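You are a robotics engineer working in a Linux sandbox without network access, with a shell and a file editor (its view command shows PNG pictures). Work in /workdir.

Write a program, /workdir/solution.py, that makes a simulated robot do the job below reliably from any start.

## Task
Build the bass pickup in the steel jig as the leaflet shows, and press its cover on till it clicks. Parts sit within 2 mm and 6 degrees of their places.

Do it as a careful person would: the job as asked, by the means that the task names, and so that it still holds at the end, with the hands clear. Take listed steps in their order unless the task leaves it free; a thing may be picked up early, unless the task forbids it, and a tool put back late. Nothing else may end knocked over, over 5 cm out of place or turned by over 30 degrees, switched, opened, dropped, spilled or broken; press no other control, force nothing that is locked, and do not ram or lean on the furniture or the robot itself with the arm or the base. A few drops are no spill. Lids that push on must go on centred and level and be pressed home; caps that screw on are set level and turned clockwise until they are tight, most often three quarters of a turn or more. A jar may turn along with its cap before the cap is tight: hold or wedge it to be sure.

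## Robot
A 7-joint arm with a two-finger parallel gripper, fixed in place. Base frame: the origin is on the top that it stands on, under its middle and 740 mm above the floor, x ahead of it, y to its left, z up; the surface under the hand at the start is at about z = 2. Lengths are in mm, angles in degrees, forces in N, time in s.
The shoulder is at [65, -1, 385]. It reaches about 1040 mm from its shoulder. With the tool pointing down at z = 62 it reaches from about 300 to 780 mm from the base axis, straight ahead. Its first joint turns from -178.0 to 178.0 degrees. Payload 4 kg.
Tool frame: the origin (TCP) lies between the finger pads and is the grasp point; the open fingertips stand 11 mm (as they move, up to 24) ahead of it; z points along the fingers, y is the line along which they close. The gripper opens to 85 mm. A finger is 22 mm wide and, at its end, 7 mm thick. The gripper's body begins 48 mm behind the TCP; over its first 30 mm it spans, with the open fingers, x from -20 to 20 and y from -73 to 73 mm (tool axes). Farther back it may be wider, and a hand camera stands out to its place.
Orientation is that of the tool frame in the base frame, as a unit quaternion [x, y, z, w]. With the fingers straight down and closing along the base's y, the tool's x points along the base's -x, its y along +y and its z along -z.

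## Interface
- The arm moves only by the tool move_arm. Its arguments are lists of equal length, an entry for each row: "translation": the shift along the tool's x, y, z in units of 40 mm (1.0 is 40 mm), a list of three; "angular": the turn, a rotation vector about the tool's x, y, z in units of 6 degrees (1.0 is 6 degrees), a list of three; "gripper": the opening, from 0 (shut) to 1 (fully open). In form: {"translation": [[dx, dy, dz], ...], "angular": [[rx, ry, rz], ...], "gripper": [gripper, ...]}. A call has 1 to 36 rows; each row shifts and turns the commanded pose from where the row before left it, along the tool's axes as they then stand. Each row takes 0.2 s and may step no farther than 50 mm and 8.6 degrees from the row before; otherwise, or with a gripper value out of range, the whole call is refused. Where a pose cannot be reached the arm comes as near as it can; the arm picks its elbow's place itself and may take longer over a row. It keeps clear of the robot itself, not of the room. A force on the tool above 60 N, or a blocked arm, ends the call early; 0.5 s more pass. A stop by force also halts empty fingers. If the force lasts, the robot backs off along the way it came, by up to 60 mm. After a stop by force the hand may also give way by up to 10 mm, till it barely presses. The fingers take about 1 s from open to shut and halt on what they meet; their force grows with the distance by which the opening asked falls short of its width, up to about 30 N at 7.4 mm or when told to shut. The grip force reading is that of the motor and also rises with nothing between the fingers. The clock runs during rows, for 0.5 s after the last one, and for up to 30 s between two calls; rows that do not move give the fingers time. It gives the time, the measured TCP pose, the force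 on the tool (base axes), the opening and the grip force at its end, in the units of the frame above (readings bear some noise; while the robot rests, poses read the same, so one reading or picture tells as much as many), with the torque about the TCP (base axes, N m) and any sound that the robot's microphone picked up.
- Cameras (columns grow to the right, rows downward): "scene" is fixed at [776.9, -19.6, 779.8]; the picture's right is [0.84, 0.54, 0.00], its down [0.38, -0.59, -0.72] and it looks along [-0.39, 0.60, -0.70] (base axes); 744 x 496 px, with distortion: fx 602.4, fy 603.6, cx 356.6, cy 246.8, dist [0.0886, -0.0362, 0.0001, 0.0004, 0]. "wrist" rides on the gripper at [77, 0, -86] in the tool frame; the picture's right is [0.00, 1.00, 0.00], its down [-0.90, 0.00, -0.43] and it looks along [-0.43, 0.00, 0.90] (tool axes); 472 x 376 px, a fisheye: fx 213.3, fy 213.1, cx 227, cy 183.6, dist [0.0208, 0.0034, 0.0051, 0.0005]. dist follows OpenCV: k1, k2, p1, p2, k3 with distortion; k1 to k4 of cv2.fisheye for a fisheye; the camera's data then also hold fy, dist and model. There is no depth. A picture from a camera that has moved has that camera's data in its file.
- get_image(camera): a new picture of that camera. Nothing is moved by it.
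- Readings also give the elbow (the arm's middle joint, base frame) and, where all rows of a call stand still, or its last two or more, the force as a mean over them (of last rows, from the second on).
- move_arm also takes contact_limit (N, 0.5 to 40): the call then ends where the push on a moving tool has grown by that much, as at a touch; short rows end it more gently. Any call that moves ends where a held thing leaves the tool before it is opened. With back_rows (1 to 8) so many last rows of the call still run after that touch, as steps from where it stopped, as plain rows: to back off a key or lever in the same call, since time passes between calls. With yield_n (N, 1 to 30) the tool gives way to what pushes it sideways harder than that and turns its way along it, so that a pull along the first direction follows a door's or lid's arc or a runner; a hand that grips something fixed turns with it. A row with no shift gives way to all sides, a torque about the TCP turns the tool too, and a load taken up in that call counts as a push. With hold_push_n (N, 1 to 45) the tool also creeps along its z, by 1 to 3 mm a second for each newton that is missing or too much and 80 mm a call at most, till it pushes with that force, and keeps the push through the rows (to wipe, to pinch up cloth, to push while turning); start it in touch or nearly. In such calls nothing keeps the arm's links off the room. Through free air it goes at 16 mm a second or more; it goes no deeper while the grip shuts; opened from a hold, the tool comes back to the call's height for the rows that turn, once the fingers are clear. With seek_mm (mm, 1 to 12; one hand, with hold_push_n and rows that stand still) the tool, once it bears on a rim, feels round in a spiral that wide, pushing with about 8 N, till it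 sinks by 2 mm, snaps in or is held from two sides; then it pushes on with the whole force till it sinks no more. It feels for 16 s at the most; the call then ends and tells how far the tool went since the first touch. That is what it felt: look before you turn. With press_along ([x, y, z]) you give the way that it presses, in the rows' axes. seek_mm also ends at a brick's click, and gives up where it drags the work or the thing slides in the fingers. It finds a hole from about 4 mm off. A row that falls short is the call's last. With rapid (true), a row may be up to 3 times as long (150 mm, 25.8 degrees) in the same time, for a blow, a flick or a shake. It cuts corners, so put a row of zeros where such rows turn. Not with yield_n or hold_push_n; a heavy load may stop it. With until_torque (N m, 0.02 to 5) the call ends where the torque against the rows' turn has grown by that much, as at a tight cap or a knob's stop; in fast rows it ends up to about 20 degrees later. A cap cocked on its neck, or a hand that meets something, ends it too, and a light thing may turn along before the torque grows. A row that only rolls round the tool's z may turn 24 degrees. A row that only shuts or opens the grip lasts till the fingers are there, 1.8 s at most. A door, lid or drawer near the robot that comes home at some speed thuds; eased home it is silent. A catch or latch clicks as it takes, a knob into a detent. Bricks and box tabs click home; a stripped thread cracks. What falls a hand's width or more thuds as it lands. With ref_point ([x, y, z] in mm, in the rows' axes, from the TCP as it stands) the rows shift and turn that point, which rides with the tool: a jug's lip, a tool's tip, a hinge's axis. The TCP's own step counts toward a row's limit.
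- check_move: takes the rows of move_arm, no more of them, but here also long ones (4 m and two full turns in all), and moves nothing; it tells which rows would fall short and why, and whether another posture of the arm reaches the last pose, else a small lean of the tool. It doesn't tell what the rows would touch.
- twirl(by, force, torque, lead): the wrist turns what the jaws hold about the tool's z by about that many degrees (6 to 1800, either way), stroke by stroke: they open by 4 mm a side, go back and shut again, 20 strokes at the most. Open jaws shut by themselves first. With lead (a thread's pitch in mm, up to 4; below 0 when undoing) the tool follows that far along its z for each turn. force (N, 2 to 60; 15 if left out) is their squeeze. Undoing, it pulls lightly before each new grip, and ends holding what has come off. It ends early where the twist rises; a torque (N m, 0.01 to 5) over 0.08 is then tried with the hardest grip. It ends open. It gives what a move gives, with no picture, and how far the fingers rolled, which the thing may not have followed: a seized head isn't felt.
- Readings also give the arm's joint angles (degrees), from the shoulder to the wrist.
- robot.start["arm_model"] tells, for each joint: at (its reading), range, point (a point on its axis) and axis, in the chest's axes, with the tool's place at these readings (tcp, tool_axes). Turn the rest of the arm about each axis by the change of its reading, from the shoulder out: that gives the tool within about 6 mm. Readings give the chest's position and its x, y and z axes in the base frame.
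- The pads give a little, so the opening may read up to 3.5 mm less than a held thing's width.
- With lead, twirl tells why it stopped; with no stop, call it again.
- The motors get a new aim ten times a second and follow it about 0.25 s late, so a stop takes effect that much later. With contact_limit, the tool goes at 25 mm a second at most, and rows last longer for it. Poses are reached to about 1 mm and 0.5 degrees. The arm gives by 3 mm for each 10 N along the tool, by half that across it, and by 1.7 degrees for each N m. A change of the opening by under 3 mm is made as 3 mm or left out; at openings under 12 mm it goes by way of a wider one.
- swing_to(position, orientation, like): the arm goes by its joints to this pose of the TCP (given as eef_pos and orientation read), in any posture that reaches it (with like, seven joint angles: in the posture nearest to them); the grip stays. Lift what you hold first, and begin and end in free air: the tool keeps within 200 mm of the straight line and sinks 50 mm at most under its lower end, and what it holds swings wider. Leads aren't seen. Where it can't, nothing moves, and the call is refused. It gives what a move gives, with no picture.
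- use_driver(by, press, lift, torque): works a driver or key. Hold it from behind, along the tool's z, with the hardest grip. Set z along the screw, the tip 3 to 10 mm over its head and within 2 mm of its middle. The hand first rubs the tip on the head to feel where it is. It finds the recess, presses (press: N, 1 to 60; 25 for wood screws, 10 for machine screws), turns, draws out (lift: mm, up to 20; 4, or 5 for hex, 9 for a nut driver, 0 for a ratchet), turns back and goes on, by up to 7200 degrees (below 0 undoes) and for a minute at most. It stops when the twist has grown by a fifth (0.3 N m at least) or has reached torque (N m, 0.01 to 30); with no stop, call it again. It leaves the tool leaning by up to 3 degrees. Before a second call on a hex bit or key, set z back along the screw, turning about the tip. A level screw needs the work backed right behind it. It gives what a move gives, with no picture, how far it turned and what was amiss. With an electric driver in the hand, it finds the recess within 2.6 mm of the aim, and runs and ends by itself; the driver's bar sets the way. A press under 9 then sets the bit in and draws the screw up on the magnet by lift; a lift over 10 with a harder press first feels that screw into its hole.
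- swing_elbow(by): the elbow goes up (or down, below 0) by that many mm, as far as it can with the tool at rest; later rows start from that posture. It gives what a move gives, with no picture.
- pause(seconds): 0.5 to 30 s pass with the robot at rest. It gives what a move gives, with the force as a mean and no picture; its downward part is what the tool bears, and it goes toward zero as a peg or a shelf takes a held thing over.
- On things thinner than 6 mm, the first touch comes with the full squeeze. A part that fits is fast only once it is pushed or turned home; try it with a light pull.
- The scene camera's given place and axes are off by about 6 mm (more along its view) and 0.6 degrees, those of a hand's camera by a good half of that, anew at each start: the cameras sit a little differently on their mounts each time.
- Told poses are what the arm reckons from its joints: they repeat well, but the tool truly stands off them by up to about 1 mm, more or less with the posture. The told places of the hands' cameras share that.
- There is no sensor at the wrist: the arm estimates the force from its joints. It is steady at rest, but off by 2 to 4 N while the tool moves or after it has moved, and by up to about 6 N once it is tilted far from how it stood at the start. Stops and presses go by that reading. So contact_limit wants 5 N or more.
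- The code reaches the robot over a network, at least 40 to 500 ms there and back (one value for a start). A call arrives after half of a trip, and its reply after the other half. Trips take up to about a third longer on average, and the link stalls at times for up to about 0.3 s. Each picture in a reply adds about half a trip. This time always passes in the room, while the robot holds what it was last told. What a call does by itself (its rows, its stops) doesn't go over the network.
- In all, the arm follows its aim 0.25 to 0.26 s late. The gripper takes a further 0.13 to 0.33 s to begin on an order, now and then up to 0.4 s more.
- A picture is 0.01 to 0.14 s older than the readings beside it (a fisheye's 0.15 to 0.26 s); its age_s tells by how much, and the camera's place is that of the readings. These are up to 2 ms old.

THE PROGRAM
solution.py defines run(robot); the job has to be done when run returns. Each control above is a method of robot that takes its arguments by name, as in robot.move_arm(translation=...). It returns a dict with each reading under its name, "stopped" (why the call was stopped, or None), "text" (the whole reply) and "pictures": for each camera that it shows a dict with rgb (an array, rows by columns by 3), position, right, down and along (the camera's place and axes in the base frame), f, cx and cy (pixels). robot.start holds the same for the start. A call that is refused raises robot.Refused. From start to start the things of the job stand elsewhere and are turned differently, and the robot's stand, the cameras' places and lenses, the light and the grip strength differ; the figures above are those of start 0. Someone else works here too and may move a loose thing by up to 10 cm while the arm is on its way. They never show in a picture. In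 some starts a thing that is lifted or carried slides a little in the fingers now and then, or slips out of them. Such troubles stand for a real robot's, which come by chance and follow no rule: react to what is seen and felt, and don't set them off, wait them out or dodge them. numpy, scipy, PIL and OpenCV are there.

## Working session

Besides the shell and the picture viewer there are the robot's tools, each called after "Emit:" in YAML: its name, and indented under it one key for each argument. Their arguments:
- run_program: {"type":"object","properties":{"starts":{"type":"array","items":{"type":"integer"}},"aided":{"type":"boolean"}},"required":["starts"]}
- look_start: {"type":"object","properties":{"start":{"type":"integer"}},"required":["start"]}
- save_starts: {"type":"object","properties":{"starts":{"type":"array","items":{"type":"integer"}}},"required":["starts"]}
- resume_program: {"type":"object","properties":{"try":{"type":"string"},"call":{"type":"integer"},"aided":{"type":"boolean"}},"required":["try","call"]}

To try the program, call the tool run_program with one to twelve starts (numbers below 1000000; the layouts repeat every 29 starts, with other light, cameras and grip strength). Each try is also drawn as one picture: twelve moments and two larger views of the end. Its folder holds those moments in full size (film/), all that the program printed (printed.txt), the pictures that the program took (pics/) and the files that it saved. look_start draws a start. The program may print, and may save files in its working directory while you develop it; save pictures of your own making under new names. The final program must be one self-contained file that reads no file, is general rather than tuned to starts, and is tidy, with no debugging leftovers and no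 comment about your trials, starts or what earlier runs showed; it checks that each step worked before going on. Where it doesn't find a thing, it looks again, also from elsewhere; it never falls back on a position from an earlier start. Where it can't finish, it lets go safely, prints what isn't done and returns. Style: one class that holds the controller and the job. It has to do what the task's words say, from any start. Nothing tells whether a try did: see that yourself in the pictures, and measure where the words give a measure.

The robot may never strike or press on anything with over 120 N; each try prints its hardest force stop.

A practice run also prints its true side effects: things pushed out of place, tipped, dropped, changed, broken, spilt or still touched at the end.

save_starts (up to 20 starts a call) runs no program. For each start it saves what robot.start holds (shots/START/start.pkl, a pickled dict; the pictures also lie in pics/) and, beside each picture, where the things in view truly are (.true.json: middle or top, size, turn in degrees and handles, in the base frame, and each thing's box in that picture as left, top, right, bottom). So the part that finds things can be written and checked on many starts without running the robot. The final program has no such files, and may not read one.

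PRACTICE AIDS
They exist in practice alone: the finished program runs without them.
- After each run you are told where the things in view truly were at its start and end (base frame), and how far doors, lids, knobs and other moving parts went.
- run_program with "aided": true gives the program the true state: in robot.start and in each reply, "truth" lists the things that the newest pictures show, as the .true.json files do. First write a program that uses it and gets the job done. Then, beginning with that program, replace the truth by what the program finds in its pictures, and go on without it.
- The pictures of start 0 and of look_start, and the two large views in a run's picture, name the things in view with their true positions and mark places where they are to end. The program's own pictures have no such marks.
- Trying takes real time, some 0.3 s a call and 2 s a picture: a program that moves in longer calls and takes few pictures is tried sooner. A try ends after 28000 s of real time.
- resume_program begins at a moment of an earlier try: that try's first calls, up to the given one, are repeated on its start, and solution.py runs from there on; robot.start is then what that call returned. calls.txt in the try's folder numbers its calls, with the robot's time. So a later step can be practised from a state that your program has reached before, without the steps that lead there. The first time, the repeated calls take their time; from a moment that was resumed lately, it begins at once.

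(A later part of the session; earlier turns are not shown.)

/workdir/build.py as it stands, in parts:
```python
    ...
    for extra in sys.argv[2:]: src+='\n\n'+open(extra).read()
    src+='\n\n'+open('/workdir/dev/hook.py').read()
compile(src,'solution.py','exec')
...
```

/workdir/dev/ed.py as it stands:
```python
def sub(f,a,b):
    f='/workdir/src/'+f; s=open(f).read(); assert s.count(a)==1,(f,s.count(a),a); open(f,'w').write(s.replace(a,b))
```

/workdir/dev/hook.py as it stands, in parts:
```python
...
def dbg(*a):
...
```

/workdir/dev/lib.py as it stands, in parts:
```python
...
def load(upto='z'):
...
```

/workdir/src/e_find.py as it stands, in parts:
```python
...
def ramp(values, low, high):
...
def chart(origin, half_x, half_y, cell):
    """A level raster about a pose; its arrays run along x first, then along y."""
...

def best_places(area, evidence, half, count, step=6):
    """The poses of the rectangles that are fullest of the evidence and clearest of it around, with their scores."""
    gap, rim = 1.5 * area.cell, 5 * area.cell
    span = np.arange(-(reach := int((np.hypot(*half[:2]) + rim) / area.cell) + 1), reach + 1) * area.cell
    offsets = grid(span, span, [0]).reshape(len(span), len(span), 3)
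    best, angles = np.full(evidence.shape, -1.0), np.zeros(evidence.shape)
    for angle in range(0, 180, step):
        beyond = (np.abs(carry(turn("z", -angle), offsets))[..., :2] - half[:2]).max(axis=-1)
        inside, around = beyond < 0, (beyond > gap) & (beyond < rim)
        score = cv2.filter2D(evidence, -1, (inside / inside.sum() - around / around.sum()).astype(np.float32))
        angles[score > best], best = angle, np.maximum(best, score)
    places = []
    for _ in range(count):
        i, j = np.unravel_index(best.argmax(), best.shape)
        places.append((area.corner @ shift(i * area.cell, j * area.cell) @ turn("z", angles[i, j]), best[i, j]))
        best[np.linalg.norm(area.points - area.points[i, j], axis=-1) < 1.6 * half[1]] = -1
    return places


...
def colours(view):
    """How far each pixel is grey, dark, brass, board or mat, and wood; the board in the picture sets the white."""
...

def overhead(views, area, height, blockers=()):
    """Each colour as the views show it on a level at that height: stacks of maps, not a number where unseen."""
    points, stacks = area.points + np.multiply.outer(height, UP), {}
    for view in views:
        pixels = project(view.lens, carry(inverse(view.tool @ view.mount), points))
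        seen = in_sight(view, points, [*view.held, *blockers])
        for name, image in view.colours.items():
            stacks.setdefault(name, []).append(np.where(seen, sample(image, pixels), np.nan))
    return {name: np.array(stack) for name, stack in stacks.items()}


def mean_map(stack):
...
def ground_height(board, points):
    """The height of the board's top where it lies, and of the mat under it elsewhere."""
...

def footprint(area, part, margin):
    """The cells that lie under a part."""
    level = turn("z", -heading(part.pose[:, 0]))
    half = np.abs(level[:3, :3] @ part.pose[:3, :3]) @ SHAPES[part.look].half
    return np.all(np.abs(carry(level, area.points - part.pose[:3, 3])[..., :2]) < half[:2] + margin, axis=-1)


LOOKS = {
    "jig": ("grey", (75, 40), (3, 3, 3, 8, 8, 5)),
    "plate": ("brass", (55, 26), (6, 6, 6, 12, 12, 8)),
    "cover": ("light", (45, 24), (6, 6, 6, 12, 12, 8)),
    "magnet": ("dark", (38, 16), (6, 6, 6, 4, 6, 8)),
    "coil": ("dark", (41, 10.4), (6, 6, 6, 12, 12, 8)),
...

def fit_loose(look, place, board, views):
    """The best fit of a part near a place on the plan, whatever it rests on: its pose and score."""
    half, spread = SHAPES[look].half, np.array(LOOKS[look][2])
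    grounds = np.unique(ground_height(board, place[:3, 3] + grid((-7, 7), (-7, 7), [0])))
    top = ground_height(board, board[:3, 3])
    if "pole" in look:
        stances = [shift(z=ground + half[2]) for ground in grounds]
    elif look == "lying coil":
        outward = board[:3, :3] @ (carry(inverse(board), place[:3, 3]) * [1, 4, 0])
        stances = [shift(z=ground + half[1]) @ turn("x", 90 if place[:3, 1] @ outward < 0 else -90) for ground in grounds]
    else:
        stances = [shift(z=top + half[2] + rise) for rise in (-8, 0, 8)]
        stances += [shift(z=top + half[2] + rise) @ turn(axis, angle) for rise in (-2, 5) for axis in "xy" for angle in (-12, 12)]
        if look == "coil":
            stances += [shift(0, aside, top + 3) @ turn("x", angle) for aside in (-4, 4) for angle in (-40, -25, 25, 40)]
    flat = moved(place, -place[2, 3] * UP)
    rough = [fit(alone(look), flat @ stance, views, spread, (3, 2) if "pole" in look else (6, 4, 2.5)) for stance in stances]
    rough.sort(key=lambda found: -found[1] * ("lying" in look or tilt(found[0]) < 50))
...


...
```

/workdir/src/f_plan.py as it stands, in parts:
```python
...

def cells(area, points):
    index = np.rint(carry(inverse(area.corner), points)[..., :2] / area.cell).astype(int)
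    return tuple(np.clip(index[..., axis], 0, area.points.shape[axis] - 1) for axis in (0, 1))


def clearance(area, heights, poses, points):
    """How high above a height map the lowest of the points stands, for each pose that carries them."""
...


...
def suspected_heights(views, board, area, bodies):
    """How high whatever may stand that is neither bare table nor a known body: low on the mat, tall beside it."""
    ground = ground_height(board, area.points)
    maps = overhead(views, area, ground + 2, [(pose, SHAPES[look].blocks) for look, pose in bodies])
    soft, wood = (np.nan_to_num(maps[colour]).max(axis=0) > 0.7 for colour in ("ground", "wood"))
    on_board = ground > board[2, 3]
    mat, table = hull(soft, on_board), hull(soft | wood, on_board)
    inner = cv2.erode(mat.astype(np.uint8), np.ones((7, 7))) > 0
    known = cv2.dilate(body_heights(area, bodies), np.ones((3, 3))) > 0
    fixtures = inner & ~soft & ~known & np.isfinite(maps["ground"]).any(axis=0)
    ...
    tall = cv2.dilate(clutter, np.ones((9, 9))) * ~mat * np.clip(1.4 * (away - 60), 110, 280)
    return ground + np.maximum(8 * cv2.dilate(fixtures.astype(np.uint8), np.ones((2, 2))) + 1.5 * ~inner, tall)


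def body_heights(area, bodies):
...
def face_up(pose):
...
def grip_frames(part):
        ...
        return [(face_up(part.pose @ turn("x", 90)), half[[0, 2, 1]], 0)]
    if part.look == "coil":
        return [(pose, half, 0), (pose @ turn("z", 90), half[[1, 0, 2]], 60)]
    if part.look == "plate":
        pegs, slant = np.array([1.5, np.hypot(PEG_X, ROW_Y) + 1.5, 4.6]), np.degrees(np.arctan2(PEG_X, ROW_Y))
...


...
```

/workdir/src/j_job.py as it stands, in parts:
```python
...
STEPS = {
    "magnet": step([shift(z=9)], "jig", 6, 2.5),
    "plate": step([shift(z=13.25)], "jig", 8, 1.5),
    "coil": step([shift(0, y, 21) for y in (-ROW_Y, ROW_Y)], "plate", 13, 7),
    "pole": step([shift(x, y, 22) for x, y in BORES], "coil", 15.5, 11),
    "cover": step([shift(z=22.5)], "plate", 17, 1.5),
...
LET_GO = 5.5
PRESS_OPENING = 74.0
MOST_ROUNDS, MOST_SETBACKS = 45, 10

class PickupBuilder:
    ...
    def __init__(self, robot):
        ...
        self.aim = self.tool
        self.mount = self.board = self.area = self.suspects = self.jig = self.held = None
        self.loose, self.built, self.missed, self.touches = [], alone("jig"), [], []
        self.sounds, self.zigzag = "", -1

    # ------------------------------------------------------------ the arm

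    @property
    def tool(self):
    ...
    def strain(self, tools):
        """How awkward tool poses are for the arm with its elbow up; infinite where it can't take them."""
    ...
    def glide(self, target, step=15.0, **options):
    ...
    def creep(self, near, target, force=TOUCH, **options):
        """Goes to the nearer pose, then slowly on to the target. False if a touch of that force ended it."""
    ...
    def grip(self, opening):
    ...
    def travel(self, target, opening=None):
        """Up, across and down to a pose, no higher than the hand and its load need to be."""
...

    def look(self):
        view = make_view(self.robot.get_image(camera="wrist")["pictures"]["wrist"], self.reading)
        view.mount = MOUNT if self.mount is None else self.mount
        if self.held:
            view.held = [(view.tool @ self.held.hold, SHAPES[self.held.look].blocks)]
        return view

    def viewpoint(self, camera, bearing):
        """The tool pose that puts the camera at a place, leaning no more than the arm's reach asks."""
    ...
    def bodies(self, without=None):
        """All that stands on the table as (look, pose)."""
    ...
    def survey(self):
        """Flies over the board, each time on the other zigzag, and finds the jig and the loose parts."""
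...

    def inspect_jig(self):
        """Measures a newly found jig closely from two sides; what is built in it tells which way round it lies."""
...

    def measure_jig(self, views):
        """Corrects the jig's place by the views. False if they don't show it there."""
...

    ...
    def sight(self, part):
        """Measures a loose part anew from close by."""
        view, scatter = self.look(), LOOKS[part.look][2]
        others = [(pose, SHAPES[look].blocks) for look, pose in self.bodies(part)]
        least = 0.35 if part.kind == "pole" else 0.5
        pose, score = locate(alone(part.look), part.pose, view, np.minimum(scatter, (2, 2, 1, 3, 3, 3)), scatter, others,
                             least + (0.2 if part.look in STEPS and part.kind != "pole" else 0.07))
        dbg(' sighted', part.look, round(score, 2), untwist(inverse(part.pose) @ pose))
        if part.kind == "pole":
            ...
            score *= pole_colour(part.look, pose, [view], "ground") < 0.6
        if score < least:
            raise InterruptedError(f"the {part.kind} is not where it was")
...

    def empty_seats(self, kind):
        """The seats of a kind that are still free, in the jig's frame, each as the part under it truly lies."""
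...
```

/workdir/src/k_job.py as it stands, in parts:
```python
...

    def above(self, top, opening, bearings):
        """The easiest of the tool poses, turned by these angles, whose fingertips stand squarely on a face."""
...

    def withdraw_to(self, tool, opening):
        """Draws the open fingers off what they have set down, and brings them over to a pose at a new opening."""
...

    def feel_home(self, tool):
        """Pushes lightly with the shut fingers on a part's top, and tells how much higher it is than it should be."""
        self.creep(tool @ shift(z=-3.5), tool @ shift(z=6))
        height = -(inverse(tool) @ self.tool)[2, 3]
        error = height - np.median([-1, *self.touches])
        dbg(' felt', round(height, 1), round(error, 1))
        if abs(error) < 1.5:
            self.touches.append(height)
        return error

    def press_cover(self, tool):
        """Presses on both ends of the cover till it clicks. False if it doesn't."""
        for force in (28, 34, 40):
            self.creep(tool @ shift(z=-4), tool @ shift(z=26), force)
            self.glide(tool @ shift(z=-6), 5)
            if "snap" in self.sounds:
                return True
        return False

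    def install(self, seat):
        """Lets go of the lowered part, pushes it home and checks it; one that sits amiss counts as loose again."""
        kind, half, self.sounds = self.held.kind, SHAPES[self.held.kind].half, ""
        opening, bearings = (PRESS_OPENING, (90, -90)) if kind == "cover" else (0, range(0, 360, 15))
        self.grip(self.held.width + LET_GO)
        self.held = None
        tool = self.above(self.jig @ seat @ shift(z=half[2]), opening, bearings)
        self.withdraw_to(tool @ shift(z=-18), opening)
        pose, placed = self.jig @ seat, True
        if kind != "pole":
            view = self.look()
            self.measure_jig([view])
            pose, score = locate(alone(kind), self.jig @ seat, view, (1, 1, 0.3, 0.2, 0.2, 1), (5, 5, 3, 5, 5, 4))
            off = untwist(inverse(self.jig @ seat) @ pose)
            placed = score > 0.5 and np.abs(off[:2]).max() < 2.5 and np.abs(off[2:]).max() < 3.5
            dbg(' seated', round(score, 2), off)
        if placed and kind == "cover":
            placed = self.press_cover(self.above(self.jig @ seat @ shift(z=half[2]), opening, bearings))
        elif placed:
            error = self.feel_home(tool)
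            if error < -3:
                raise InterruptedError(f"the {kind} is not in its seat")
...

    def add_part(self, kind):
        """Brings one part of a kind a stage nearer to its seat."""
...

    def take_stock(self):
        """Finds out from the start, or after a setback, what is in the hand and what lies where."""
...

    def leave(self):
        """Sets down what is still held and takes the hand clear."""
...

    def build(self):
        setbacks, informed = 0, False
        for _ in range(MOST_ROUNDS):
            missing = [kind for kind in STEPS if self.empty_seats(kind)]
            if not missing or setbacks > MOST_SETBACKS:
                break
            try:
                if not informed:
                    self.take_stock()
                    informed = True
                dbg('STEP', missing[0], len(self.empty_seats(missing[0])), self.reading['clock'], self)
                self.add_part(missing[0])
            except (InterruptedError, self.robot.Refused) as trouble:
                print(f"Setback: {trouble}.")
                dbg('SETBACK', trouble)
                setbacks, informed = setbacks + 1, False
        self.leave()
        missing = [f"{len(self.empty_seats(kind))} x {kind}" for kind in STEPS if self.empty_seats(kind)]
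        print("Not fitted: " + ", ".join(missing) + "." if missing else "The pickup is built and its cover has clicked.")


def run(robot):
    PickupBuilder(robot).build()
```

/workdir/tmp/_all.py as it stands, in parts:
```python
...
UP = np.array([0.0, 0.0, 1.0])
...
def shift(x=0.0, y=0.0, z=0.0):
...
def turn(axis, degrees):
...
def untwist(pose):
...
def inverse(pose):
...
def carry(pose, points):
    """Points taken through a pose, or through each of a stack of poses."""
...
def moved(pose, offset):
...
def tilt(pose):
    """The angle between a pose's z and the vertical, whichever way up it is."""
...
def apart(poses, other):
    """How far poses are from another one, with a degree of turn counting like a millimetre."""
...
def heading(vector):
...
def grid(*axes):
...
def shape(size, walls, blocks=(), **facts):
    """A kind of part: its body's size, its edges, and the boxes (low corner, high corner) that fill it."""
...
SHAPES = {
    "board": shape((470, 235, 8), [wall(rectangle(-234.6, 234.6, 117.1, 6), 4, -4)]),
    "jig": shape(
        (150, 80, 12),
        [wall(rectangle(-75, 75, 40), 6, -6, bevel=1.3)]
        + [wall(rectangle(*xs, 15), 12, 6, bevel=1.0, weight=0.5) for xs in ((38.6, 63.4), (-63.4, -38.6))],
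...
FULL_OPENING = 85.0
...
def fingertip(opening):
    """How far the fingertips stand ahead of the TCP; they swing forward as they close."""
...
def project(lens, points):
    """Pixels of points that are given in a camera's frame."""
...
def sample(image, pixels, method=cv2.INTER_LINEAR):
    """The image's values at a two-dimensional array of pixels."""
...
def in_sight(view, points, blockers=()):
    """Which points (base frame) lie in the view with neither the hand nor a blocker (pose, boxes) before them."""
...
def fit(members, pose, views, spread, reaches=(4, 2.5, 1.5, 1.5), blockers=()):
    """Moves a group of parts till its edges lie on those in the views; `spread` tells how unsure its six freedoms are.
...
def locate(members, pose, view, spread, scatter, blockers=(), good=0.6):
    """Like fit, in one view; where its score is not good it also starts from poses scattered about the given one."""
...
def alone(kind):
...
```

```bash
cd /workdir && grep -v "  move" runs/018_start76/dbg.txt | cut -c1-200
```

```text
5 flow [-0.09  0.07] [-0.13  0.02] pose [0.3 0.1 0.9] [ 0.1 -0.2  0.6] 0.3 3.4 5.1
10 flow [0.45 0.43] [0.33 0.04] pose [ 0.5  0.  -1.1] [ 0.3 -0.2 -1.1] 0.3 6.7 8.3
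15 flow [-0.35  0.68] [ 0.08 -0.02] pose [-0.4  0.  -0.2] [-0.3  0.  -0.1] 0.3 10.2 11.8
20 flow [-0.71  0.37] [-0.35 -0.  ] pose [-0.4 -0.3 -0.3] [ 0.3 -0.8  0.2] 0.3 13.5 15.1
25 flow [0.05 0.44] [0.12 0.06] pose [-0.2 -0.1  0.3] [-0.3 -0.2  0.1] 0.3 16.9 18.5
30 flow [-0.7   0.31] [-0.29 -0.11] pose [ 0.1  0.  -0.2] [ 0.4 -0.2  0.1] 0.3 20.2 21.8
30 survey jig 395,529,16 t2 0.81; plate 261,486,17 t24 0.51; cover 314,695,17 t0 0.78; magnet 294,365,21 t0 0.86; coil 395,695,16 t0 0.77; coil 503,728,13 t8 0.65; pole 332,600,18 t2 0.67; pole 328,34
35 flow [0.05 0.19] [0.03 0.05] pose [ 0.  -0.2 -0.2] [ 0.  -0.2 -0.2] 0.3 38.3 39.9
40 flow [ 0.28 -0.02] [0.03 0.23] pose [-0.2  0.   0.2] [-0.2  0.1  0.2] 0.3 43.3 45.0
40  inspected 0.8 [394.91 529.91  16.28] 0.15142463332407025
```

```bash
cd /workdir && for d in runs/01[3-7]_start*; do grep -n -B1 "left the tool" $d/dbg.txt | grep "  move" | grep "left the tool" | cut -c1-170 | sed "s|^|${d#runs/} |"; done; for d in runs/01[5-7]_start*; do echo ${d#runs/} $(grep -c " grasp" $d/dbg.txt) $(grep -E "^[0-9]+  hold" $d/dbg.txt | awk '{gsub(/[\[\]]/," "); if ($4*$4+$6*$6>9 || $8*$8>25) print "slide@"$1"("$4","$6","$8")"}'); done
```

```text
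013_start30 1250:959   move 14 [239.91 615.89  35.59] [  0.61  -0.71 -20.81  -0.08   0.24  -0.05] [71 67 -6 59  7 53 12] 1664.5 31.6 [-3.7, -1.7, -0.3]  stopped in row 1: the held th
013_start30 1854:1429   move 5 [240.04 615.43  56.42] [-0.23 -0.34 -6.68 -0.08  0.08 -0.04] [ 69  66 -10  59  12  55   9] 2515.3 36.8 [-1.1, -0.6, 1.5]  stopped in row 5: the held th
013_start30 3330:2570   move 15 [255.39 615.99  36.04] [ -0.59  -0.49 -19.76   0.     0.16   0.06] [ 67  68 -12  57  13  55  10] 4576.6 37.2 [-1.4, 0.3, 1.6]  stopped in row 1: the h
013_start30 4584:3540   move 5 [240.43 616.61  57.01] [ 0.39 -0.14 -0.29 -0.24  0.08 -0.08] [ 68  67 -11  58  13  54   8] 6334.3 37.7 [-1.2, 1.0, 1.3]  stopped in row 5: the held thi
014_start30 87:274   move 5 [344.91 480.81 113.46] [-0.54  0.41 26.07  0.09  0.15 -0.24] [ 70  56  20  82 -23  45 -41] 398.2 70.8 [-1.2, -1.6, 0.7]  stopped in row 4: the held thing 
015_start58 77:63   move 1 [422.15 691.41  49.08] [-0.54  0.24  0.87 -0.11 -0.11 -0.17] [ 65  76  13  39 -17  48 -41] 111.9 0.0 [0.7, 0.9, 0.0]  stopped in row 1: the held thing left
015_start65 37:35   move 1 [181.36 420.5   32.87] [-0.43 -1.26 -5.63  0.51  0.11  0.12] [ 93  57  28 101 -37  37 -54] 70.4 24.9 [-1.0, 0.6, 1.5]  stopped in row 1: the held thing lef
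016_start60 284:218   move 2 [549.12 131.93  67.49] [ 0.36 -0.17  3.09 -0.07  0.12 -0.16] [ 24  53  14  94 -21  34 -42] 385.9 70.5 [-0.8, -0.6, -0.8]  stopped in row 2: the held thin
016_start69 18:22   move 5 [293.54 366.74  68.3 ] [ 0.25  0.57 -0.11  0.2  -0.14  0.02] [ 52  50 -11 105  23  31  10] 45.3 0.0 [-0.2, -2.9, 0.8]  stopped in row 5: the held thing lef
016_start71 77:77   move 1 [266.64 591.61  35.43] [ 0.1   0.76 -0.86 -0.09 -0.37 -0.01] [ 71  66   9  66 -23  48  35] 163.9 0.0 [1.3, -0.5, 2.5]  stopped in row 1: the held thing lef
016_start79 154:156   move 6 [379.46 756.84 148.59] [ 0.01 -0.66 -1.77 -0.22 -0.09 -0.13] [ 59  72 -14  33   2  51  27] 295.4 0.0 [0.9, -0.8, -1.2]  stopped in row 6: the held thing 
016_start79 344:303   move 2 [344.51 580.66  66.94] [ 0.29  0.27  3.43  0.07 -0.13  0.13] [ 67  66   8  58  -9  55 -58] 586.5 74.5 [0.5, 1.7, -0.9]  stopped in row 2: the held thing 
017_start71 19:23   move 11 [347.23 611.92  62.81] [-60.28 -31.53  -5.23   0.52   0.3    0.53] [ 73  64  17  63 -16  58  34] 51.6 0.0 [0.9, 1.4, 1.9]  stopped in row 7: the held thin
017_start79 86:70   move 15 [464.8  540.72  28.79] [ 13.44   0.4  -15.11  -0.05   0.05   0.05] [ 25  69 -26  86 -61  10 118] 141.5 0.0 [1.9, 0.0, -2.0]  stopped in row 1: the held th
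015_start58 17
015_start65 18
016_start60 15
016_start69 17
016_start71 10
016_start74 4
016_start75 15
016_start76 4
016_start79 14
016_start84 15 slide@52(-1.09,0.6,-5.34)
017_start71 5
017_start74 4
017_start76 5
017_start79 5 slide@53(-1.75,3.06,1.01)
```

```bash
cd /workdir && cat runs/01[5-7]_start*/dbg.txt | grep " sighted" | sed 's/lying /lying_/' | awk '{a[$3]=a[$3]" "$4} END{for(k in a) print k, a[k]}' | while read k r; do echo $k $(echo $r | tr ' ' '\n' | sort -n | tr '\n' ' '); done; cat runs/01[5-7]_start*/dbg.txt | grep " seated" | awk '{print $3}' | sort -n | tr '\n' ' '; echo; cat runs/01[5-7]_start*/dbg.txt | grep "seat pole" | awk '{print $7}' | sort -n | tr '\n' ' '; echo;  cat runs/01[5-7]_start*/dbg.txt | grep " felt" | awk '{print $4}' | sort -n | tr '\n' ' '
```

```text
lying_pole 0.36 0.48 0.53 0.55 0.58 0.64 0.68 0.79
pole 0.47 0.51 0.51 0.52 0.52 0.52 0.53 0.53 0.53 0.54 0.54 0.54 0.55 0.55 0.55 0.56 0.57 0.57 0.58 0.59 0.59 0.6 0.61 0.61 0.61 0.62 0.62 0.63 0.63 0.63 0.63 0.63 0.63 0.64 0.64 0.64 0.65 0.65 0.65 0.65 0.65 0.65 0.66 0.67 0.67 0.67 0.68 0.7 0.7 0.71 0.71 0.72 0.72 0.73 0.74 0.74 0.75 0.77 0.81
plate 0.46 0.47 0.48 0.48 0.53 0.53 0.53 0.54 0.55 0.85 0.85 0.85 0.86 0.86 0.86 0.86 0.87 0.87 0.87 0.87 0.87 0.88 0.88 0.88 0.89 0.89 0.89 0.89 0.9
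lying_coil 0.69 0.83
magnet 0.87 0.87 0.88 0.89 0.89 0.89 0.9 0.9 0.91 0.91 0.91 0.91 0.91 0.91 0.91 0.92
cover 0.89 0.91 0.91 0.91 0.92 0.95 0.95
coil 0.43 0.44 0.51 0.64 0.66 0.68 0.72 0.79 0.79 0.79 0.79 0.79 0.8 0.81 0.81 0.81 0.81 0.82 0.82 0.82 0.82 0.83 0.83 0.83 0.83 0.84 0.84 0.87 0.87 0.87 0.87 0.88 0.88 0.88 0.89 0.92 0.92 0.93
0.48 0.58 0.59 0.6 0.61 0.63 0.64 0.66 0.66 0.68 0.68 0.68 0.69 0.69 0.69 0.69 0.7 0.7 0.7 0.7 0.71 0.71 0.72 0.72 0.72 0.73 0.73 0.74 0.74 0.74 0.74 0.74 0.75 0.76 0.76 0.76 0.77 0.78 0.79 0.8 0.8 0.8 0.8 0.81 0.81 0.81 0.82 0.82 0.82 0.83 0.84 0.84 0.84 0.85 0.85 0.85 0.85 
2.5 2.9 3.0 3.1 3.1 3.1 3.1 3.2 3.2 3.2 3.2 3.3 3.3 3.4 3.4 3.4 3.6 3.6 3.6 3.7 3.7 3.7 3.7 3.8 3.9 3.9 3.9 4.0 4.0 4.2 4.7 4.8 5.1 5.1 5.2 5.3 5.5 5.6 5.6 5.8 5.9 6.1 6.2 6.6 6.9 7.0 7.1 7.1 7.5 7.5 7.7 7.7 7.8 8.0 9.2 9.5 10.8 11.0 11.7 11.8 11.8 12.1 12.2 12.4 12.4 12.5 12.5 12.6 12.6 12.6 13.2 13.3 13.4 13.5 14.1 
-0.7 -0.7 -0.4 -0.4 -0.4 -0.4 -0.4 -0.4 -0.4 -0.4 -0.3 -0.3 -0.3 -0.3 -0.3 -0.3 -0.3 -0.3 -0.3 -0.3 -0.3 -0.3 -0.2 -0.2 -0.2 -0.1 -0.1 -0.1 -0.1 -0.1 -0.1 -0.1 -0.1 -0.1 -0.1 -0.1 -0.1 -0.0 -0.0 -0.0 -0.0 -0.0 0.0 0.0 0.0 0.1 0.1 0.1 0.1 0.1 0.1 0.1 0.1 0.1 0.1 0.1 0.2 0.2 0.2 0.2 0.2 0.2 0.2 0.2 0.2 0.2 0.2 0.2 0.3 0.3 0.3 0.3 0.4 0.4 0.4 0.4 0.4 0.4 0.5 0.5 0.5 0.5 0.5 0.5 0.5 0.5 0.5 0.5 0.6 0.6 0.6 0.6 0.6 0.7 0.7 0.7 0.8 0.9 0.9 0.9 0.9 1.0 1.0 1.2 1.9 
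```

```bash
cd /workdir/dev && cp -r ../src ../tmp/src_v2 && cat > /tmp/e2.py <<'E'
import sys,re; sys.path.insert(0,'/workdir/dev')
from ed import sub
def cut(f,a,b,new):
    p='/workdir/src/'+f; s=open(p).read(); i=s.index(a); k=s.index(b,i) if b else len(s); open(p,'w').write(s[:i]+new+s[k:])
# ---- finding
cut('f_plan.py','def cells(area','def clearance(','')
sub('e_find.py','def best_places(','''def cells(area, points):
    index = np.rint(carry(inverse(area.corner), points)[..., :2] / area.cell).astype(int)
    return tuple(np.clip(index[..., axis], 0, area.points.shape[axis] - 1) for axis in (0, 1))


def best_places(''')
cut('e_find.py','def fit_loose(',None,'''def fit_loose(look, place, area, floor, views):
    """The best fit of a part near a place on the plan, whatever it rests on: its pose and score."""
    half, spread, flat = SHAPES[look].half, np.array(LOOKS[look][2]), moved(place, -place[2, 3] * UP)
    grounds = np.unique(floor[cells(area, carry(flat, grid((-6, 0, 6), (-6, 0, 6), [0])))].round())
    top = floor[cells(area, carry(flat, grid(np.linspace(-1, 1, 9), (-1, 0, 1), [0]) * half))].max()
    if "pole" in look:
        stances = [shift(z=ground + half[2]) for ground in grounds]
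    elif look == "lying coil":
        stances = [shift(z=ground + half[1]) @ turn("x", 90) for ground in grounds]
    else:
        stances = [shift(z=top + half[2] + rise) for rise in (-8, 0, 8)]
        stances += [shift(z=top + half[2] + rise) @ turn(axis, angle) for rise in (-3, 5) for axis in "xy" for angle in (-14, 14)]
        if look == "coil":
            stances += [shift(0, aside, top + 3) @ turn("x", angle) for aside in (-4, 4) for angle in (-40, -25, 25, 40)]
    rough = [fit(alone(look), flat @ stance, views, spread, (3, 2) if "pole" in look else (6, 4, 2.5)) for stance in stances]
    rough.sort(key=lambda found: -found[1] * ("lying" in look or tilt(found[0]) < 50))
    return max((fit(alone(look), pose, views, spread, (2, 1.5, 1.5)) for pose, _ in rough[:3]), key=lambda found: found[1])


def pole_colour(look, pose, views, colour):
    """How evenly the views show a colour on the upper face of a pole piece."""
    face = carry(pose, grid((-2, 0, 2), (-2, 0, 2), [10]) if look == "pole" else grid(range(-7, 8, 2), (-1, 1), [1.7]))
    shares = [sample(view.colours[colour], project(view.lens, carry(inverse(view.tool @ view.mount), face))[None]).mean()
              for view in views if in_sight(view, face, view.held).all()]
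    return np.mean(shares or [0])


def candidates(kind, count, views, area, floor, taken):
    """Parts of a kind fitted where its colour shows on free cells, each with a merit, the best first."""
    found = []
    for look in [look for look in LOOKS if look.endswith(kind)]:
        colour, half, _ = LOOKS[look]
        height = floor + {"pole": 20, "lying coil": 20, "lying pole": 6.5}[look] if look.endswith(("pole", "lying coil")) else floor.max() + 9
        maps = overhead(views, area, height, (colour, "ground"))
        evidence = np.where(taken, -0.3, 0.7 * mean_map(maps[colour]) - 0.3 * mean_map(maps["ground"])).astype(np.float32)
        for place, match in best_places(area, evidence, np.array(half), count):
            if match > 0.3:
                pose, score = fit_loose(look, place, area, floor, views)
                match *= pole_colour(look, pose, views, "steel") ** 2 if kind == "pole" else 1
                found.append(SimpleNamespace(kind=kind, look=look, pose=pose, score=score, merit=match * score))
    return sorted(found, key=lambda part: -part.merit)


def find_parts(views, board, area, wanted, jig=None):
    """The loose parts that the views show beside a known jig: the plain ones first, and no more than are wanted."""
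    floor, parts = ground_height(board, area.points), []
    taken = np.zeros(floor.shape, bool) if jig is None else footprint(area, "jig", jig, 3)
    for least, kind in itertools.product((0.38, 0.1), ("jig", "plate", "cover", "magnet", "coil", "pole")):
        count = wanted[kind] - sum(part.kind == kind for part in parts)
        found = candidates(kind, 2 * count + 1, views, area, floor, taken) if count else []
        for part in found:
            part.merit *= 1 - 0.65 * ramp(np.max(np.abs(carry(inverse(board), part.pose[:3, 3])) - SHAPES["board"].half), 35, 90)
        for part in sorted(found, key=lambda part: -part.merit):
            if count and part.merit > least and np.mean([*taken[footprint(area, part.look, part.pose, -2)], 0]) < 0.3:
                taken |= footprint(area, part.look, part.pose, 3)
                parts.append(part)
                count -= 1
    return parts
''')
sub('e_find.py','''def overhead(views, area, height, blockers=()):
    """Each colour as the views show it on a level at that height: stacks of maps, not a number where unseen."""''','''def overhead(views, area, height, names, blockers=()):
    """Colours as the views show them on a level at that height: stacks of maps, not a number where unseen."""''')
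sub('e_find.py','''        for name, image in view.colours.items():
            stacks.setdefault(name, []).append(np.where(seen, sample(image, pixels), np.nan))''','''        for name in names:
            stacks.setdefault(name, []).append(np.where(seen, sample(view.colours[name], pixels), np.nan))''')
cut('e_find.py','def footprint(','LOOKS = {','''def footprint(area, look, pose, margin):
    """The cells that lie under a part."""
    level = turn("z", -heading(pose[:, 0]))
    half = np.abs(level[:3, :3] @ pose[:3, :3]) @ SHAPES[look].half
    return np.all(np.abs(carry(level, area.points - pose[:3, 3])[..., :2]) < half[:2] + margin, axis=-1)


''')
sub('f_plan.py','ground + 2, [(pose','ground + 2, ("ground", "wood"), [(pose')
sub('f_plan.py','''    inner = cv2.erode(mat.astype(np.uint8), np.ones((7, 7))) > 0
''','''    inner, middle = (cv2.erode(mat.astype(np.uint8), np.ones((size, size))) > 0 for size in (7, 35))
''')
sub('f_plan.py','1.5 * ~inner','1.5 * ~(middle | on_board)')
sub('f_plan.py','''"""How high whatever may stand that is neither bare table nor a known body: low on the mat, tall beside it."""''',
'''"""How high whatever may stand that is neither bare table nor a known body: low on the mat, tall beside it.

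    The mat's rim counts as uneven, so that nothing is set down near the table's edge.
    """''')
# ---- looking at rest
sub('j_job.py','''    def look(self):
        view =''','''    def look(self):
        """A wrist picture, taken once the arm has come to rest."""
        self.reading = self.robot.pause(seconds=0.5)
        view =''')
E
python /tmp/e2.py; grep -n "lying coil" ../src/*.py | cut -c1-170; cat tfind.py
```

```text
../src/b_shapes.py:71:    "lying coil": shape((82.8, 20.8, 13), [wall(rounded(41.2, 10.2, 10.2), 5.3, -5.3)]),
../src/e_find.py:110:    "lying coil": ("copper", (40, 5.3), (4, 0.3, 4, 1, 8, 2)),
../src/e_find.py:123:    elif look == "lying coil":
../src/e_find.py:148:        height = floor + {"pole": 20, "lying coil": 20, "lying pole": 6.5}[look] if look.endswith(("pole", "lying coil")) else floor.max() + 9
../src/f_plan.py:98:    "magnet": (5.0, 2.5, 1.2), "plate": (6.5, 3.5, 0.8), "coil": (5.5, 3.0, 1.2), "lying coil": (8.0, 5.0, 1.2),
../src/f_plan.py:112:    if part.look == "lying coil":
../src/j_job.py:339:        elif look == "lying coil":
from lib import *
import time
np.set_printoptions(precision=1,suppress=True,linewidth=200)
stats={}
for s,vs in surveys(list(map(int,sys.argv[1:]))):
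    t0=time.time(); L=layout(s); B0=true_board(L); DBG.clear()
    for v in vs: v.colours=colours(v); v.held=[]
    st=pickle.load(open(ROOT+f'shots/{s%29}/start.pkl','rb')); b=find_board(list(st['pictures'].values()))
    b,sc=fit(alone('board'),b,vs,np.array([15,15,2,.1,.1,3]),(16,12,8,5,3,2))
    area=chart(b,340,260,2); off=b[:3,3]-B0[:3,3]
    parts=find_parts(vs,b,area,dict(jig=1,plate=1,cover=1,magnet=1,coil=2,pole=8))
    print(s,off,len(parts),end=' ')
    for p in parts:
        T=min((t for t in L if NAMES.get(t['name'])==p.kind),key=lambda t:np.linalg.norm(t['centre']-p.pose[:3,3]))
        e=(p.pose@shift(z={'jig':7,'plate':4.5}.get(p.kind,0)))[:3,3]-T['centre']-off; tl=tilt(p.pose) if p.look!='lying pole' else 90; et=tl-min(T['tilt'],180-T['tilt'])
        bad=np.linalg.norm(e)>3 or abs(et)>6
        if bad: print('BAD',p.look,e,'%.0f/%d m%.2f s%.2f'%(tl,T['tilt'],p.match,p.score),end='|')
        else: stats.setdefault(p.look,[]).append([*e,et,p.match*10,p.score*10])
    r=sorted(DBG,key=lambda a:-a[2]*a[3])[:2]; print([(a[1],float(round(a[2]*a[3],2))) for a in r],round(time.time()-t0))
for k,v in stats.items(): v=np.array(v); print(k,len(v),'mean',v.mean(0),'sd',v.std(0),'min merit',(v[:,4]*v[:,5]).min().round()/100)
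```

```bash
cd /workdir/dev && cat > t1.py <<'E'
import pickle,glob,json
for s in (7,15):
    for f in sorted(glob.glob(f'/workdir/shots/{s}/**/*.true.json',recursive=True))[:1]:
        for t in json.load(open(f))['things']:
            if 'coil' in t['name']: print(s,{k:v for k,v in t.items() if k!='box'})
f=open('/workdir/runs/015_start65/tap.pkl','rb'); i=0; last=None
while True:
    try: n,kw,r=pickle.load(f)
    except EOFError: break
    if isinstance(r,dict) and r.get('truth'):
        c=[(t['centre'],t.get('yaw'),t.get('tilt')) for t in r['truth'] if 'coil' in t['name']]
        if len(c)==2 and [x[2] for x in c]!=last: print(i,c); last=[x[2] for x in c]
    i+=1
E
python t1.py | cut -c1-300 | head -30
```

```text
7 {'name': 'wound coil', 'centre': [446.0, 643.0, 12.0], 'size': [83.0, 21.0, 13.0], 'yaw': 90.0, 'tilt': 90, 'foot_top_z': [2.0, 23.0]}
7 {'name': 'wound coil', 'centre': [188.0, 571.0, 14.0], 'size': [83.0, 21.0, 13.0], 'yaw': 105.0, 'tilt': 18, 'foot_top_z': [1.0, 27.0]}
15 {'name': 'wound coil', 'centre': [497.0, 631.0, 12.0], 'size': [83.0, 21.0, 13.0], 'yaw': -89.0, 'tilt': 90, 'foot_top_z': [2.0, 23.0]}
15 {'name': 'wound coil', 'centre': [369.0, 653.0, 17.0], 'size': [83.0, 21.0, 13.0], 'yaw': -12.0, 'tilt': 0, 'foot_top_z': [10.0, 23.0]}
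0 [([446.0, 643.0, 12.0], 90.0, 90), ([188.0, 571.0, 14.0], 105.0, 18)]
55 [([446.0, 643.0, 12.0], 90.0, 90), ([188.0, 571.0, 14.0], 105.0, 17)]
56 [([446.0, 643.0, 12.0], 90.0, 90), ([188.0, 571.0, 14.0], 105.0, 18)]
92 [([446.0, 643.0, 12.0], 90.0, 90), ([431.0, 419.0, 61.0], 78.0, 7)]
94 [([446.0, 643.0, 12.0], 90.0, 90), ([427.0, 419.0, 38.0], 78.0, 8)]
125 [([358.0, 473.0, 43.0], 60.0, 45), ([427.0, 419.0, 38.0], 78.0, 8)]
128 [([357.0, 474.0, 21.0], 60.0, 35), ([427.0, 419.0, 38.0], 78.0, 8)]
129 [([353.0, 477.0, 17.0], 61.0, 0), ([427.0, 419.0, 38.0], 78.0, 8)]
136 [([452.0, 417.0, 57.0], 78.0, 9), ([427.0, 419.0, 38.0], 78.0, 8)]
142 [([345.0, 414.0, 34.0], 60.0, 1), ([427.0, 419.0, 38.0], 78.0, 8)]
143 [([346.0, 414.0, 17.0], 60.0, 0), ([427.0, 419.0, 38.0], 78.0, 8)]
152 [([452.0, 416.0, 58.0], 78.0, 9), ([427.0, 419.0, 38.0], 78.0, 8)]
156 [([449.0, 415.0, 35.0], 78.0, 8), ([427.0, 419.0, 38.0], 78.0, 8)]
```

```bash
cd /workdir/dev && cat >> ed.py <<'E'
def cut(f,a,b,new):
    p='/workdir/src/'+f; s=open(p).read(); i=s.index(a); k=s.index(b,i) if b else len(s); open(p,'w').write(s[:i]+new+s[k:])
E
cat > /tmp/e3.py <<'E'
import sys,re; sys.path.insert(0,'/workdir/dev')
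from ed import sub,cut
cut('e_find.py','LOOKS = {','def fit_loose','''def telltale(colour, half, height, spread, sure):
    """How a part is told: by a patch of colour at a height over the floor (None: it varies), by how far
    its six freedoms may stray from a first guess, and by the share of its edges that a close view shows."""
    return SimpleNamespace(colour=colour, half=np.array(half), height=height, spread=np.array(spread), sure=sure)


LOOKS = {
    "jig": telltale("grey", (75, 40), None, (3, 3, 3, 8, 8, 5), 0.4),
    "plate": telltale("brass", (55, 26), None, (6, 6, 6, 12, 12, 8), 0.6),
    "cover": telltale("light", (45, 24), None, (6, 6, 6, 12, 12, 8), 0.6),
    "magnet": telltale("dark", (38, 16), None, (6, 6, 6, 4, 6, 8), 0.6),
    "coil": telltale("dark", (41, 10.4), None, (6, 6, 6, 12, 12, 8), 0.5),
    "lying coil": telltale("copper", (40, 5.3), 20, (4, 0.3, 4, 1, 8, 2), 0.5),
    "pole": telltale("steel", (4.2, 4.2), 20, (3, 3, 0.7, 3, 3, 0.01), 0.35),
    "lying pole": telltale("steel", (10, 3.4), 6.5, (3, 3, 0.5, 0.01, 0.5, 12), 0.35),
}


''')
sub('e_find.py','np.array(LOOKS[look][2]), moved','LOOKS[look].spread, moved')
cut('e_find.py','def candidates(','def find_parts','''def candidates(kind, count, views, area, floor, taken, guesses=()):
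    """Parts of a kind, fitted at the guessed places and where its colour shows on free cells, each with a merit."""
    found = []
    for look, sign in [(look, sign) for look, sign in LOOKS.items() if look.endswith(kind)]:
        maps = overhead(views, area, floor + sign.height if sign.height else floor.max() + 9, (sign.colour, "ground"))
        evidence = np.where(taken, -0.3, 0.7 * mean_map(maps[sign.colour]) - 0.3 * mean_map(maps["ground"]))
        for place, match in best_places(area, evidence.astype(np.float32), sign.half, count) + [(guess, 0.6) for guess in guesses]:
            if match > 0.3:
                pose, score = fit_loose(look, place, area, floor, views)
                match *= pole_colour(look, pose, views, "steel") ** 2 if kind == "pole" else 1
                found.append(SimpleNamespace(kind=kind, look=look, pose=pose, score=score, merit=match * score))
    return found


''')
sub('e_find.py','''        for part in found:
            part.merit *= 1 - 0.65 * ramp(np.max(np.abs(carry(inverse(board), part.pose[:3, 3])) - SHAPES["board"].half), 35, 90)
''','''        for part in found:
            on_board = inverse(board) @ part.pose
            part.merit *= 1 - 0.65 * ramp(np.max(np.abs(on_board[:3, 3]) - SHAPES["board"].half), 35, 90)
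            if part.look == "lying coil" and on_board[:2, 2] @ (on_board[:2, 3] * [1, 4]) < 0:
                part.pose = part.pose @ turn("x", 180)   # one that toppled off the board turns its top outward
''')
# ---- controller
cut('j_job.py','    def inspect_jig(','    def measure_jig','''    def circle_jig(self, sides):
        """Close views of the jig from these sides, which count from the way to it from the arm's base."""
        views = []
        for bearing in heading(self.jig[:, 3]) + np.array(sides):
            offset = carry(turn("z", bearing), [45, 0, 150 if len(self.built) == 1 and not self.held else 180])
            self.travel(self.viewpoint(self.jig[:3, 3] + offset, bearing), None if self.held else FULL_OPENING)
            views.append(self.look())
        return views

    def inspect_jig(self):
        """Measures a newly found jig closely; what is built in it tells which way round it lies."""
        views = self.circle_jig((-50, 50))
        self.jig, score = max((fit(self.built, self.jig @ turn("z", way), views, (2, 2, 2, 3, 3, 2)) for way in (0, 180)),
                              key=lambda found: found[1])
        dbg(' inspected', round(score, 2), self.jig[:3, 3], tilt(self.jig))
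        if score < LOOKS["jig"].sure:
            self.jig = None
            raise InterruptedError("the jig is not where it was")

    def search_jig(self, kind):
        """Seeks a part that has fallen into its seat, onto the jig or against it. Gives it, or None."""
        views = self.circle_jig((-65, 0, 65))
        self.measure_jig(views)
        for view in views:
            view.colours = colours(view)
        area, stack = chart(turn("z", 0) @ self.jig, 130, 100, 1.5), [(other, self.jig @ seat) for other, seat in self.built]
        floor = cv2.morphologyEx(body_heights(area, stack), cv2.MORPH_OPEN, np.ones((7, 7)))
        floor, taken = np.maximum(floor, ground_height(self.board, area.points)), np.zeros(floor.shape, bool)
        known = [pose for look, pose in self.bodies() if look.endswith(kind)]
        for look, pose in self.bodies():
            taken |= look.endswith(kind) and footprint(area, look, pose, 2)
        seats = [self.jig @ seat for seat in self.empty_seats(kind)]
        found = candidates(kind, 4, views, area, floor, taken, () if kind == "pole" else self.jig @ STEPS[kind].seats)
        for seat in seats:
            pose, score = fit(alone(kind), seat, views, (1, 1, 1, 1, 1, 1), (3, 2, 1.5))
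            share = pole_colour(kind, pose, views, "steel") ** 2 if kind == "pole" else 1
            found.append(SimpleNamespace(kind=kind, look=kind, pose=pose, score=score, merit=0.8 * share * score))
        found = [part for part in found if all(np.linalg.norm((part.pose - pose)[:3, 3]) > 7 for pose in known)]
        dbg(' on jig', ' '.join('%s %s t%d s%.2f m%.2f;' % (p.look, (inverse(self.jig) @ p.pose)[:3, 3].round(), tilt(p.pose), p.score, p.merit) for p in sorted(found, key=lambda p: -p.merit)[:4]))
        return max((part for part in found if part.score > LOOKS[part.look].sure and part.merit > 0.2),
                   key=lambda part: part.merit, default=None)

''')
sub('j_job.py','''        view, scatter = self.look(), LOOKS[part.look][2]
        others = [(pose, SHAPES[look].blocks) for look, pose in self.bodies(part)]
        least = 0.35 if part.kind == "pole" else 0.5
        pose, score = locate(alone(part.look), part.pose, view, np.minimum(scatter, (2, 2, 1, 3, 3, 3)), scatter, others,
                             least + (0.2 if part.look in STEPS and part.kind != "pole" else 0.07))
''','''        view, sign = self.look(), LOOKS[part.look]
        others = [(pose, SHAPES[look].blocks) for look, pose in self.bodies(part)]
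        pose, score = locate(alone(part.look), part.pose, view, np.minimum(sign.spread, (2, 2, 1, 3, 3, 3)), sign.spread,
                             others, sign.sure + (0.07 if sign.height else 0.2))
''')
sub('j_job.py','        if score < least:','        if score < sign.sure:')
cut('k_job.py','    def above(','    def withdraw_to','''    def pressing(self, kind, seat):
        """The opening and the easiest tool pose with which the fingertips stand squarely on a seated part."""
        opening, bearings = (PRESS_OPENING, (90, -90)) if kind == "cover" else (0, range(0, 360, 15))
        top = self.jig @ seat @ shift(z=SHAPES[kind].half[2])
        tools = top @ turn("z", np.array(bearings)) @ turn("x", 180) @ shift(z=-fingertip(opening))
        return tools[np.argmin(np.minimum(self.strain(tools), 500) + 0.1 * apart(tools, self.aim))], opening

''')
cut('k_job.py','    def feel_home(','    def add_part','''    def feel_home(self, tool):
        """Pushes lightly with the shut fingers on a part's top, and tells how much higher it is than it should be."""
        self.creep(tool @ shift(z=-3.5), tool @ shift(z=6))
        height = -(inverse(tool) @ self.tool)[2, 3]
        error = height - np.median([-0.5, *self.touches])
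        dbg(' felt', round(height, 1), round(error, 1))
        if abs(error) < FELT_HOME:
            self.touches.append(height)
        return error

    def press_cover(self, tool):
        """Presses on both ends of the cover till it clicks. False if it doesn't."""
        for force in (28, 34, 40):
            self.creep(tool @ shift(z=-4), tool @ shift(z=26), force)
            self.glide(tool @ shift(z=-6), 5)
            if "snap" in self.sounds:
                return True
        return False

    def push_home(self, part):
        """Pushes a part home if it lies in an empty seat. If it is then felt to be home it is built, else it is loose."""
        seat = min(self.empty_seats(part.kind), key=lambda seat: np.linalg.norm((self.jig @ seat - part.pose)[:3, 3]))
        ways = face_up(inverse(self.jig) @ part.pose) @ turn("z", np.arange(0, 360, 2 if part.kind == "pole" else 180))
        lying = ways[apart(ways, seat).argmin()]
        off = np.abs(untwist(inverse(seat) @ lying))
        if part.look == part.kind and np.all(off < (2.5, 2.5, 4, 5, 5, 4)):
            tool, opening = self.pressing(part.kind, seat)
            if apart(self.aim, tool @ shift(z=-18)) > 8:
                self.travel(tool @ shift(z=-18), opening)
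            error = (0 if self.press_cover(tool) else 2) if part.kind == "cover" else self.feel_home(tool)
            if abs(error) < FELT_HOME:
                return self.built.append((part.kind, lying))
            if error < 0:
                raise InterruptedError(f"the {part.kind} is not in its seat")
            part.pose = self.jig @ lying @ shift(z=error)
        print(f"The {part.kind} lies amiss and is taken up again.")
        self.loose.insert(0, part)

    def install(self, seat):
        """Lets go of the lowered part, looks where it lies and pushes it home."""
        part, self.sounds = SimpleNamespace(kind=self.held.kind, look=self.held.kind, pose=self.jig @ seat), ""
        self.grip(self.held.width + LET_GO)
        self.held = None
        tool, opening = self.pressing(part.kind, seat)
        self.withdraw_to(tool @ shift(z=-18), opening)
        if part.kind != "pole":
            view = self.look()
            self.measure_jig([view])
            part.pose, score = fit(alone(part.kind), self.jig @ seat, [view], (1, 1, 0.3, 0.2, 0.2, 1), (5, 3, 2, 1.5, 1.5))
            dbg(' seated', round(score, 2), untwist(inverse(self.jig @ seat) @ part.pose))
            if score < LOOKS[part.kind].sure and (part := self.search_jig(part.kind)) is None:
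                raise InterruptedError("a part is not in its seat")
        self.push_home(part)

''')
sub('k_job.py','''            self.held = None
        self.survey()
''','''            self.held = None
        self.survey()
        kind = self.due()[0]
        if sum(part.kind == kind for part in self.loose) < len(self.empty_seats(kind)) and not self.held:
            if part := self.search_jig(kind):
                self.push_home(part)
''')
sub('k_job.py','''    def take_stock(self):''','''    def due(self):
        """The kinds of part that are still to be fitted, in the leaflet's order."""
        return [kind for kind in STEPS if self.empty_seats(kind)]

    def take_stock(self):''')
cut('k_job.py','    def build(self)','def run(','''    def build(self):
        setbacks, informed = 0, False
        for _ in range(MOST_ROUNDS):
            if not self.due() or setbacks > MOST_SETBACKS:
                break
            try:
                if informed:
                    dbg('STEP', self.due()[0], len(self.empty_seats(self.due()[0])), self.reading['clock'], self)
                    self.add_part(self.due()[0])
                else:
                    self.take_stock()
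                    informed = True
            except (InterruptedError, self.robot.Refused) as trouble:
                print(f"Setback: {trouble}.")
                dbg('SETBACK', trouble)
                setbacks, informed = setbacks + 1, False
        self.leave()
        missing = ", ".join(f"{len(self.empty_seats(kind))} x {kind}" for kind in self.due())
        print(f"Not fitted: {missing}." if missing else "The pickup is built and its cover has clicked.")


''')
sub('j_job.py','MOST_ROUNDS, MOST_SETBACKS = 45, 10','FELT_HOME = 1.8\nMOST_ROUNDS, MOST_SETBACKS = 60, 12')
sub('j_job.py','chart(turn("z", 0) @ self.jig, 130','chart(shift(*self.jig[:2, 3]) @ turn("z", heading(self.jig[:, 0])), 130')
# ---- more ways to grasp
sub('f_plan.py','''    if part.look == "coil":
        return [(pose, half, 0), (pose @ turn("z", 90), half[[1, 0, 2]], 60)]
''','''    if part.look in ("magnet", "coil", "lying pole"):
        return [(pose, half, 0), (pose @ turn("z", 90), half[[1, 0, 2]], 60)]
''')
E
python /tmp/e3.py; sed -n '/^def grasp_choices/,/^def approach/p' ../src/f_plan.py
```

```text
def grasp_choices(part, base, half):
    """Tool poses that close on a part along the base's y, and their costs."""
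    deeper, leans, rolls = (0, 5) if part.look == "coil" else [0], range(-30, 51, 5), (0, -4, 4, -8, 8, -12, 12)
    alongs = [x for x in (0, -6, 6, -12, 12, -20, 20, -28, 28) if x == 0 or abs(x) < half[0] - 11]
    if half[0] < 5:
        rolls = [0]
    elif part.look == "lying pole":
        leans, rolls, alongs = [-45, -40, -35, -30, 45, 50, 55, 60], (0, -8, 8), range(-9, 10)
    side, lean, roll, along, depth = grid((0, 180), leans, rolls, alongs, np.add(deeper, GRIPS[part.look][0])).T
    contact = np.c_[-7 * np.clip(lean / 25, -1, 1), 0 * lean, np.full(len(lean), fingertip(2 * half[1]))]
    under = (11 - np.abs(contact[:, 0])) * np.abs(np.sin(np.radians(lean)))
    places = base @ frame(place=np.c_[along, 0 * along, half[2] - depth + under])
    hands = turn("z", side) @ turn("x", 180) @ turn("y", lean) @ frame(place=-contact)
    costs = 2 * np.abs(roll) + 0.2 * roll ** 2
    if part.look != "lying pole":
        costs += np.where(lean < 0, 0.3, 0.15) * np.abs(lean) + 0.004 * lean ** 2 + 0.4 * np.abs(along)
    return places @ turn("x", roll) @ hands, costs


def approach(tools):
```

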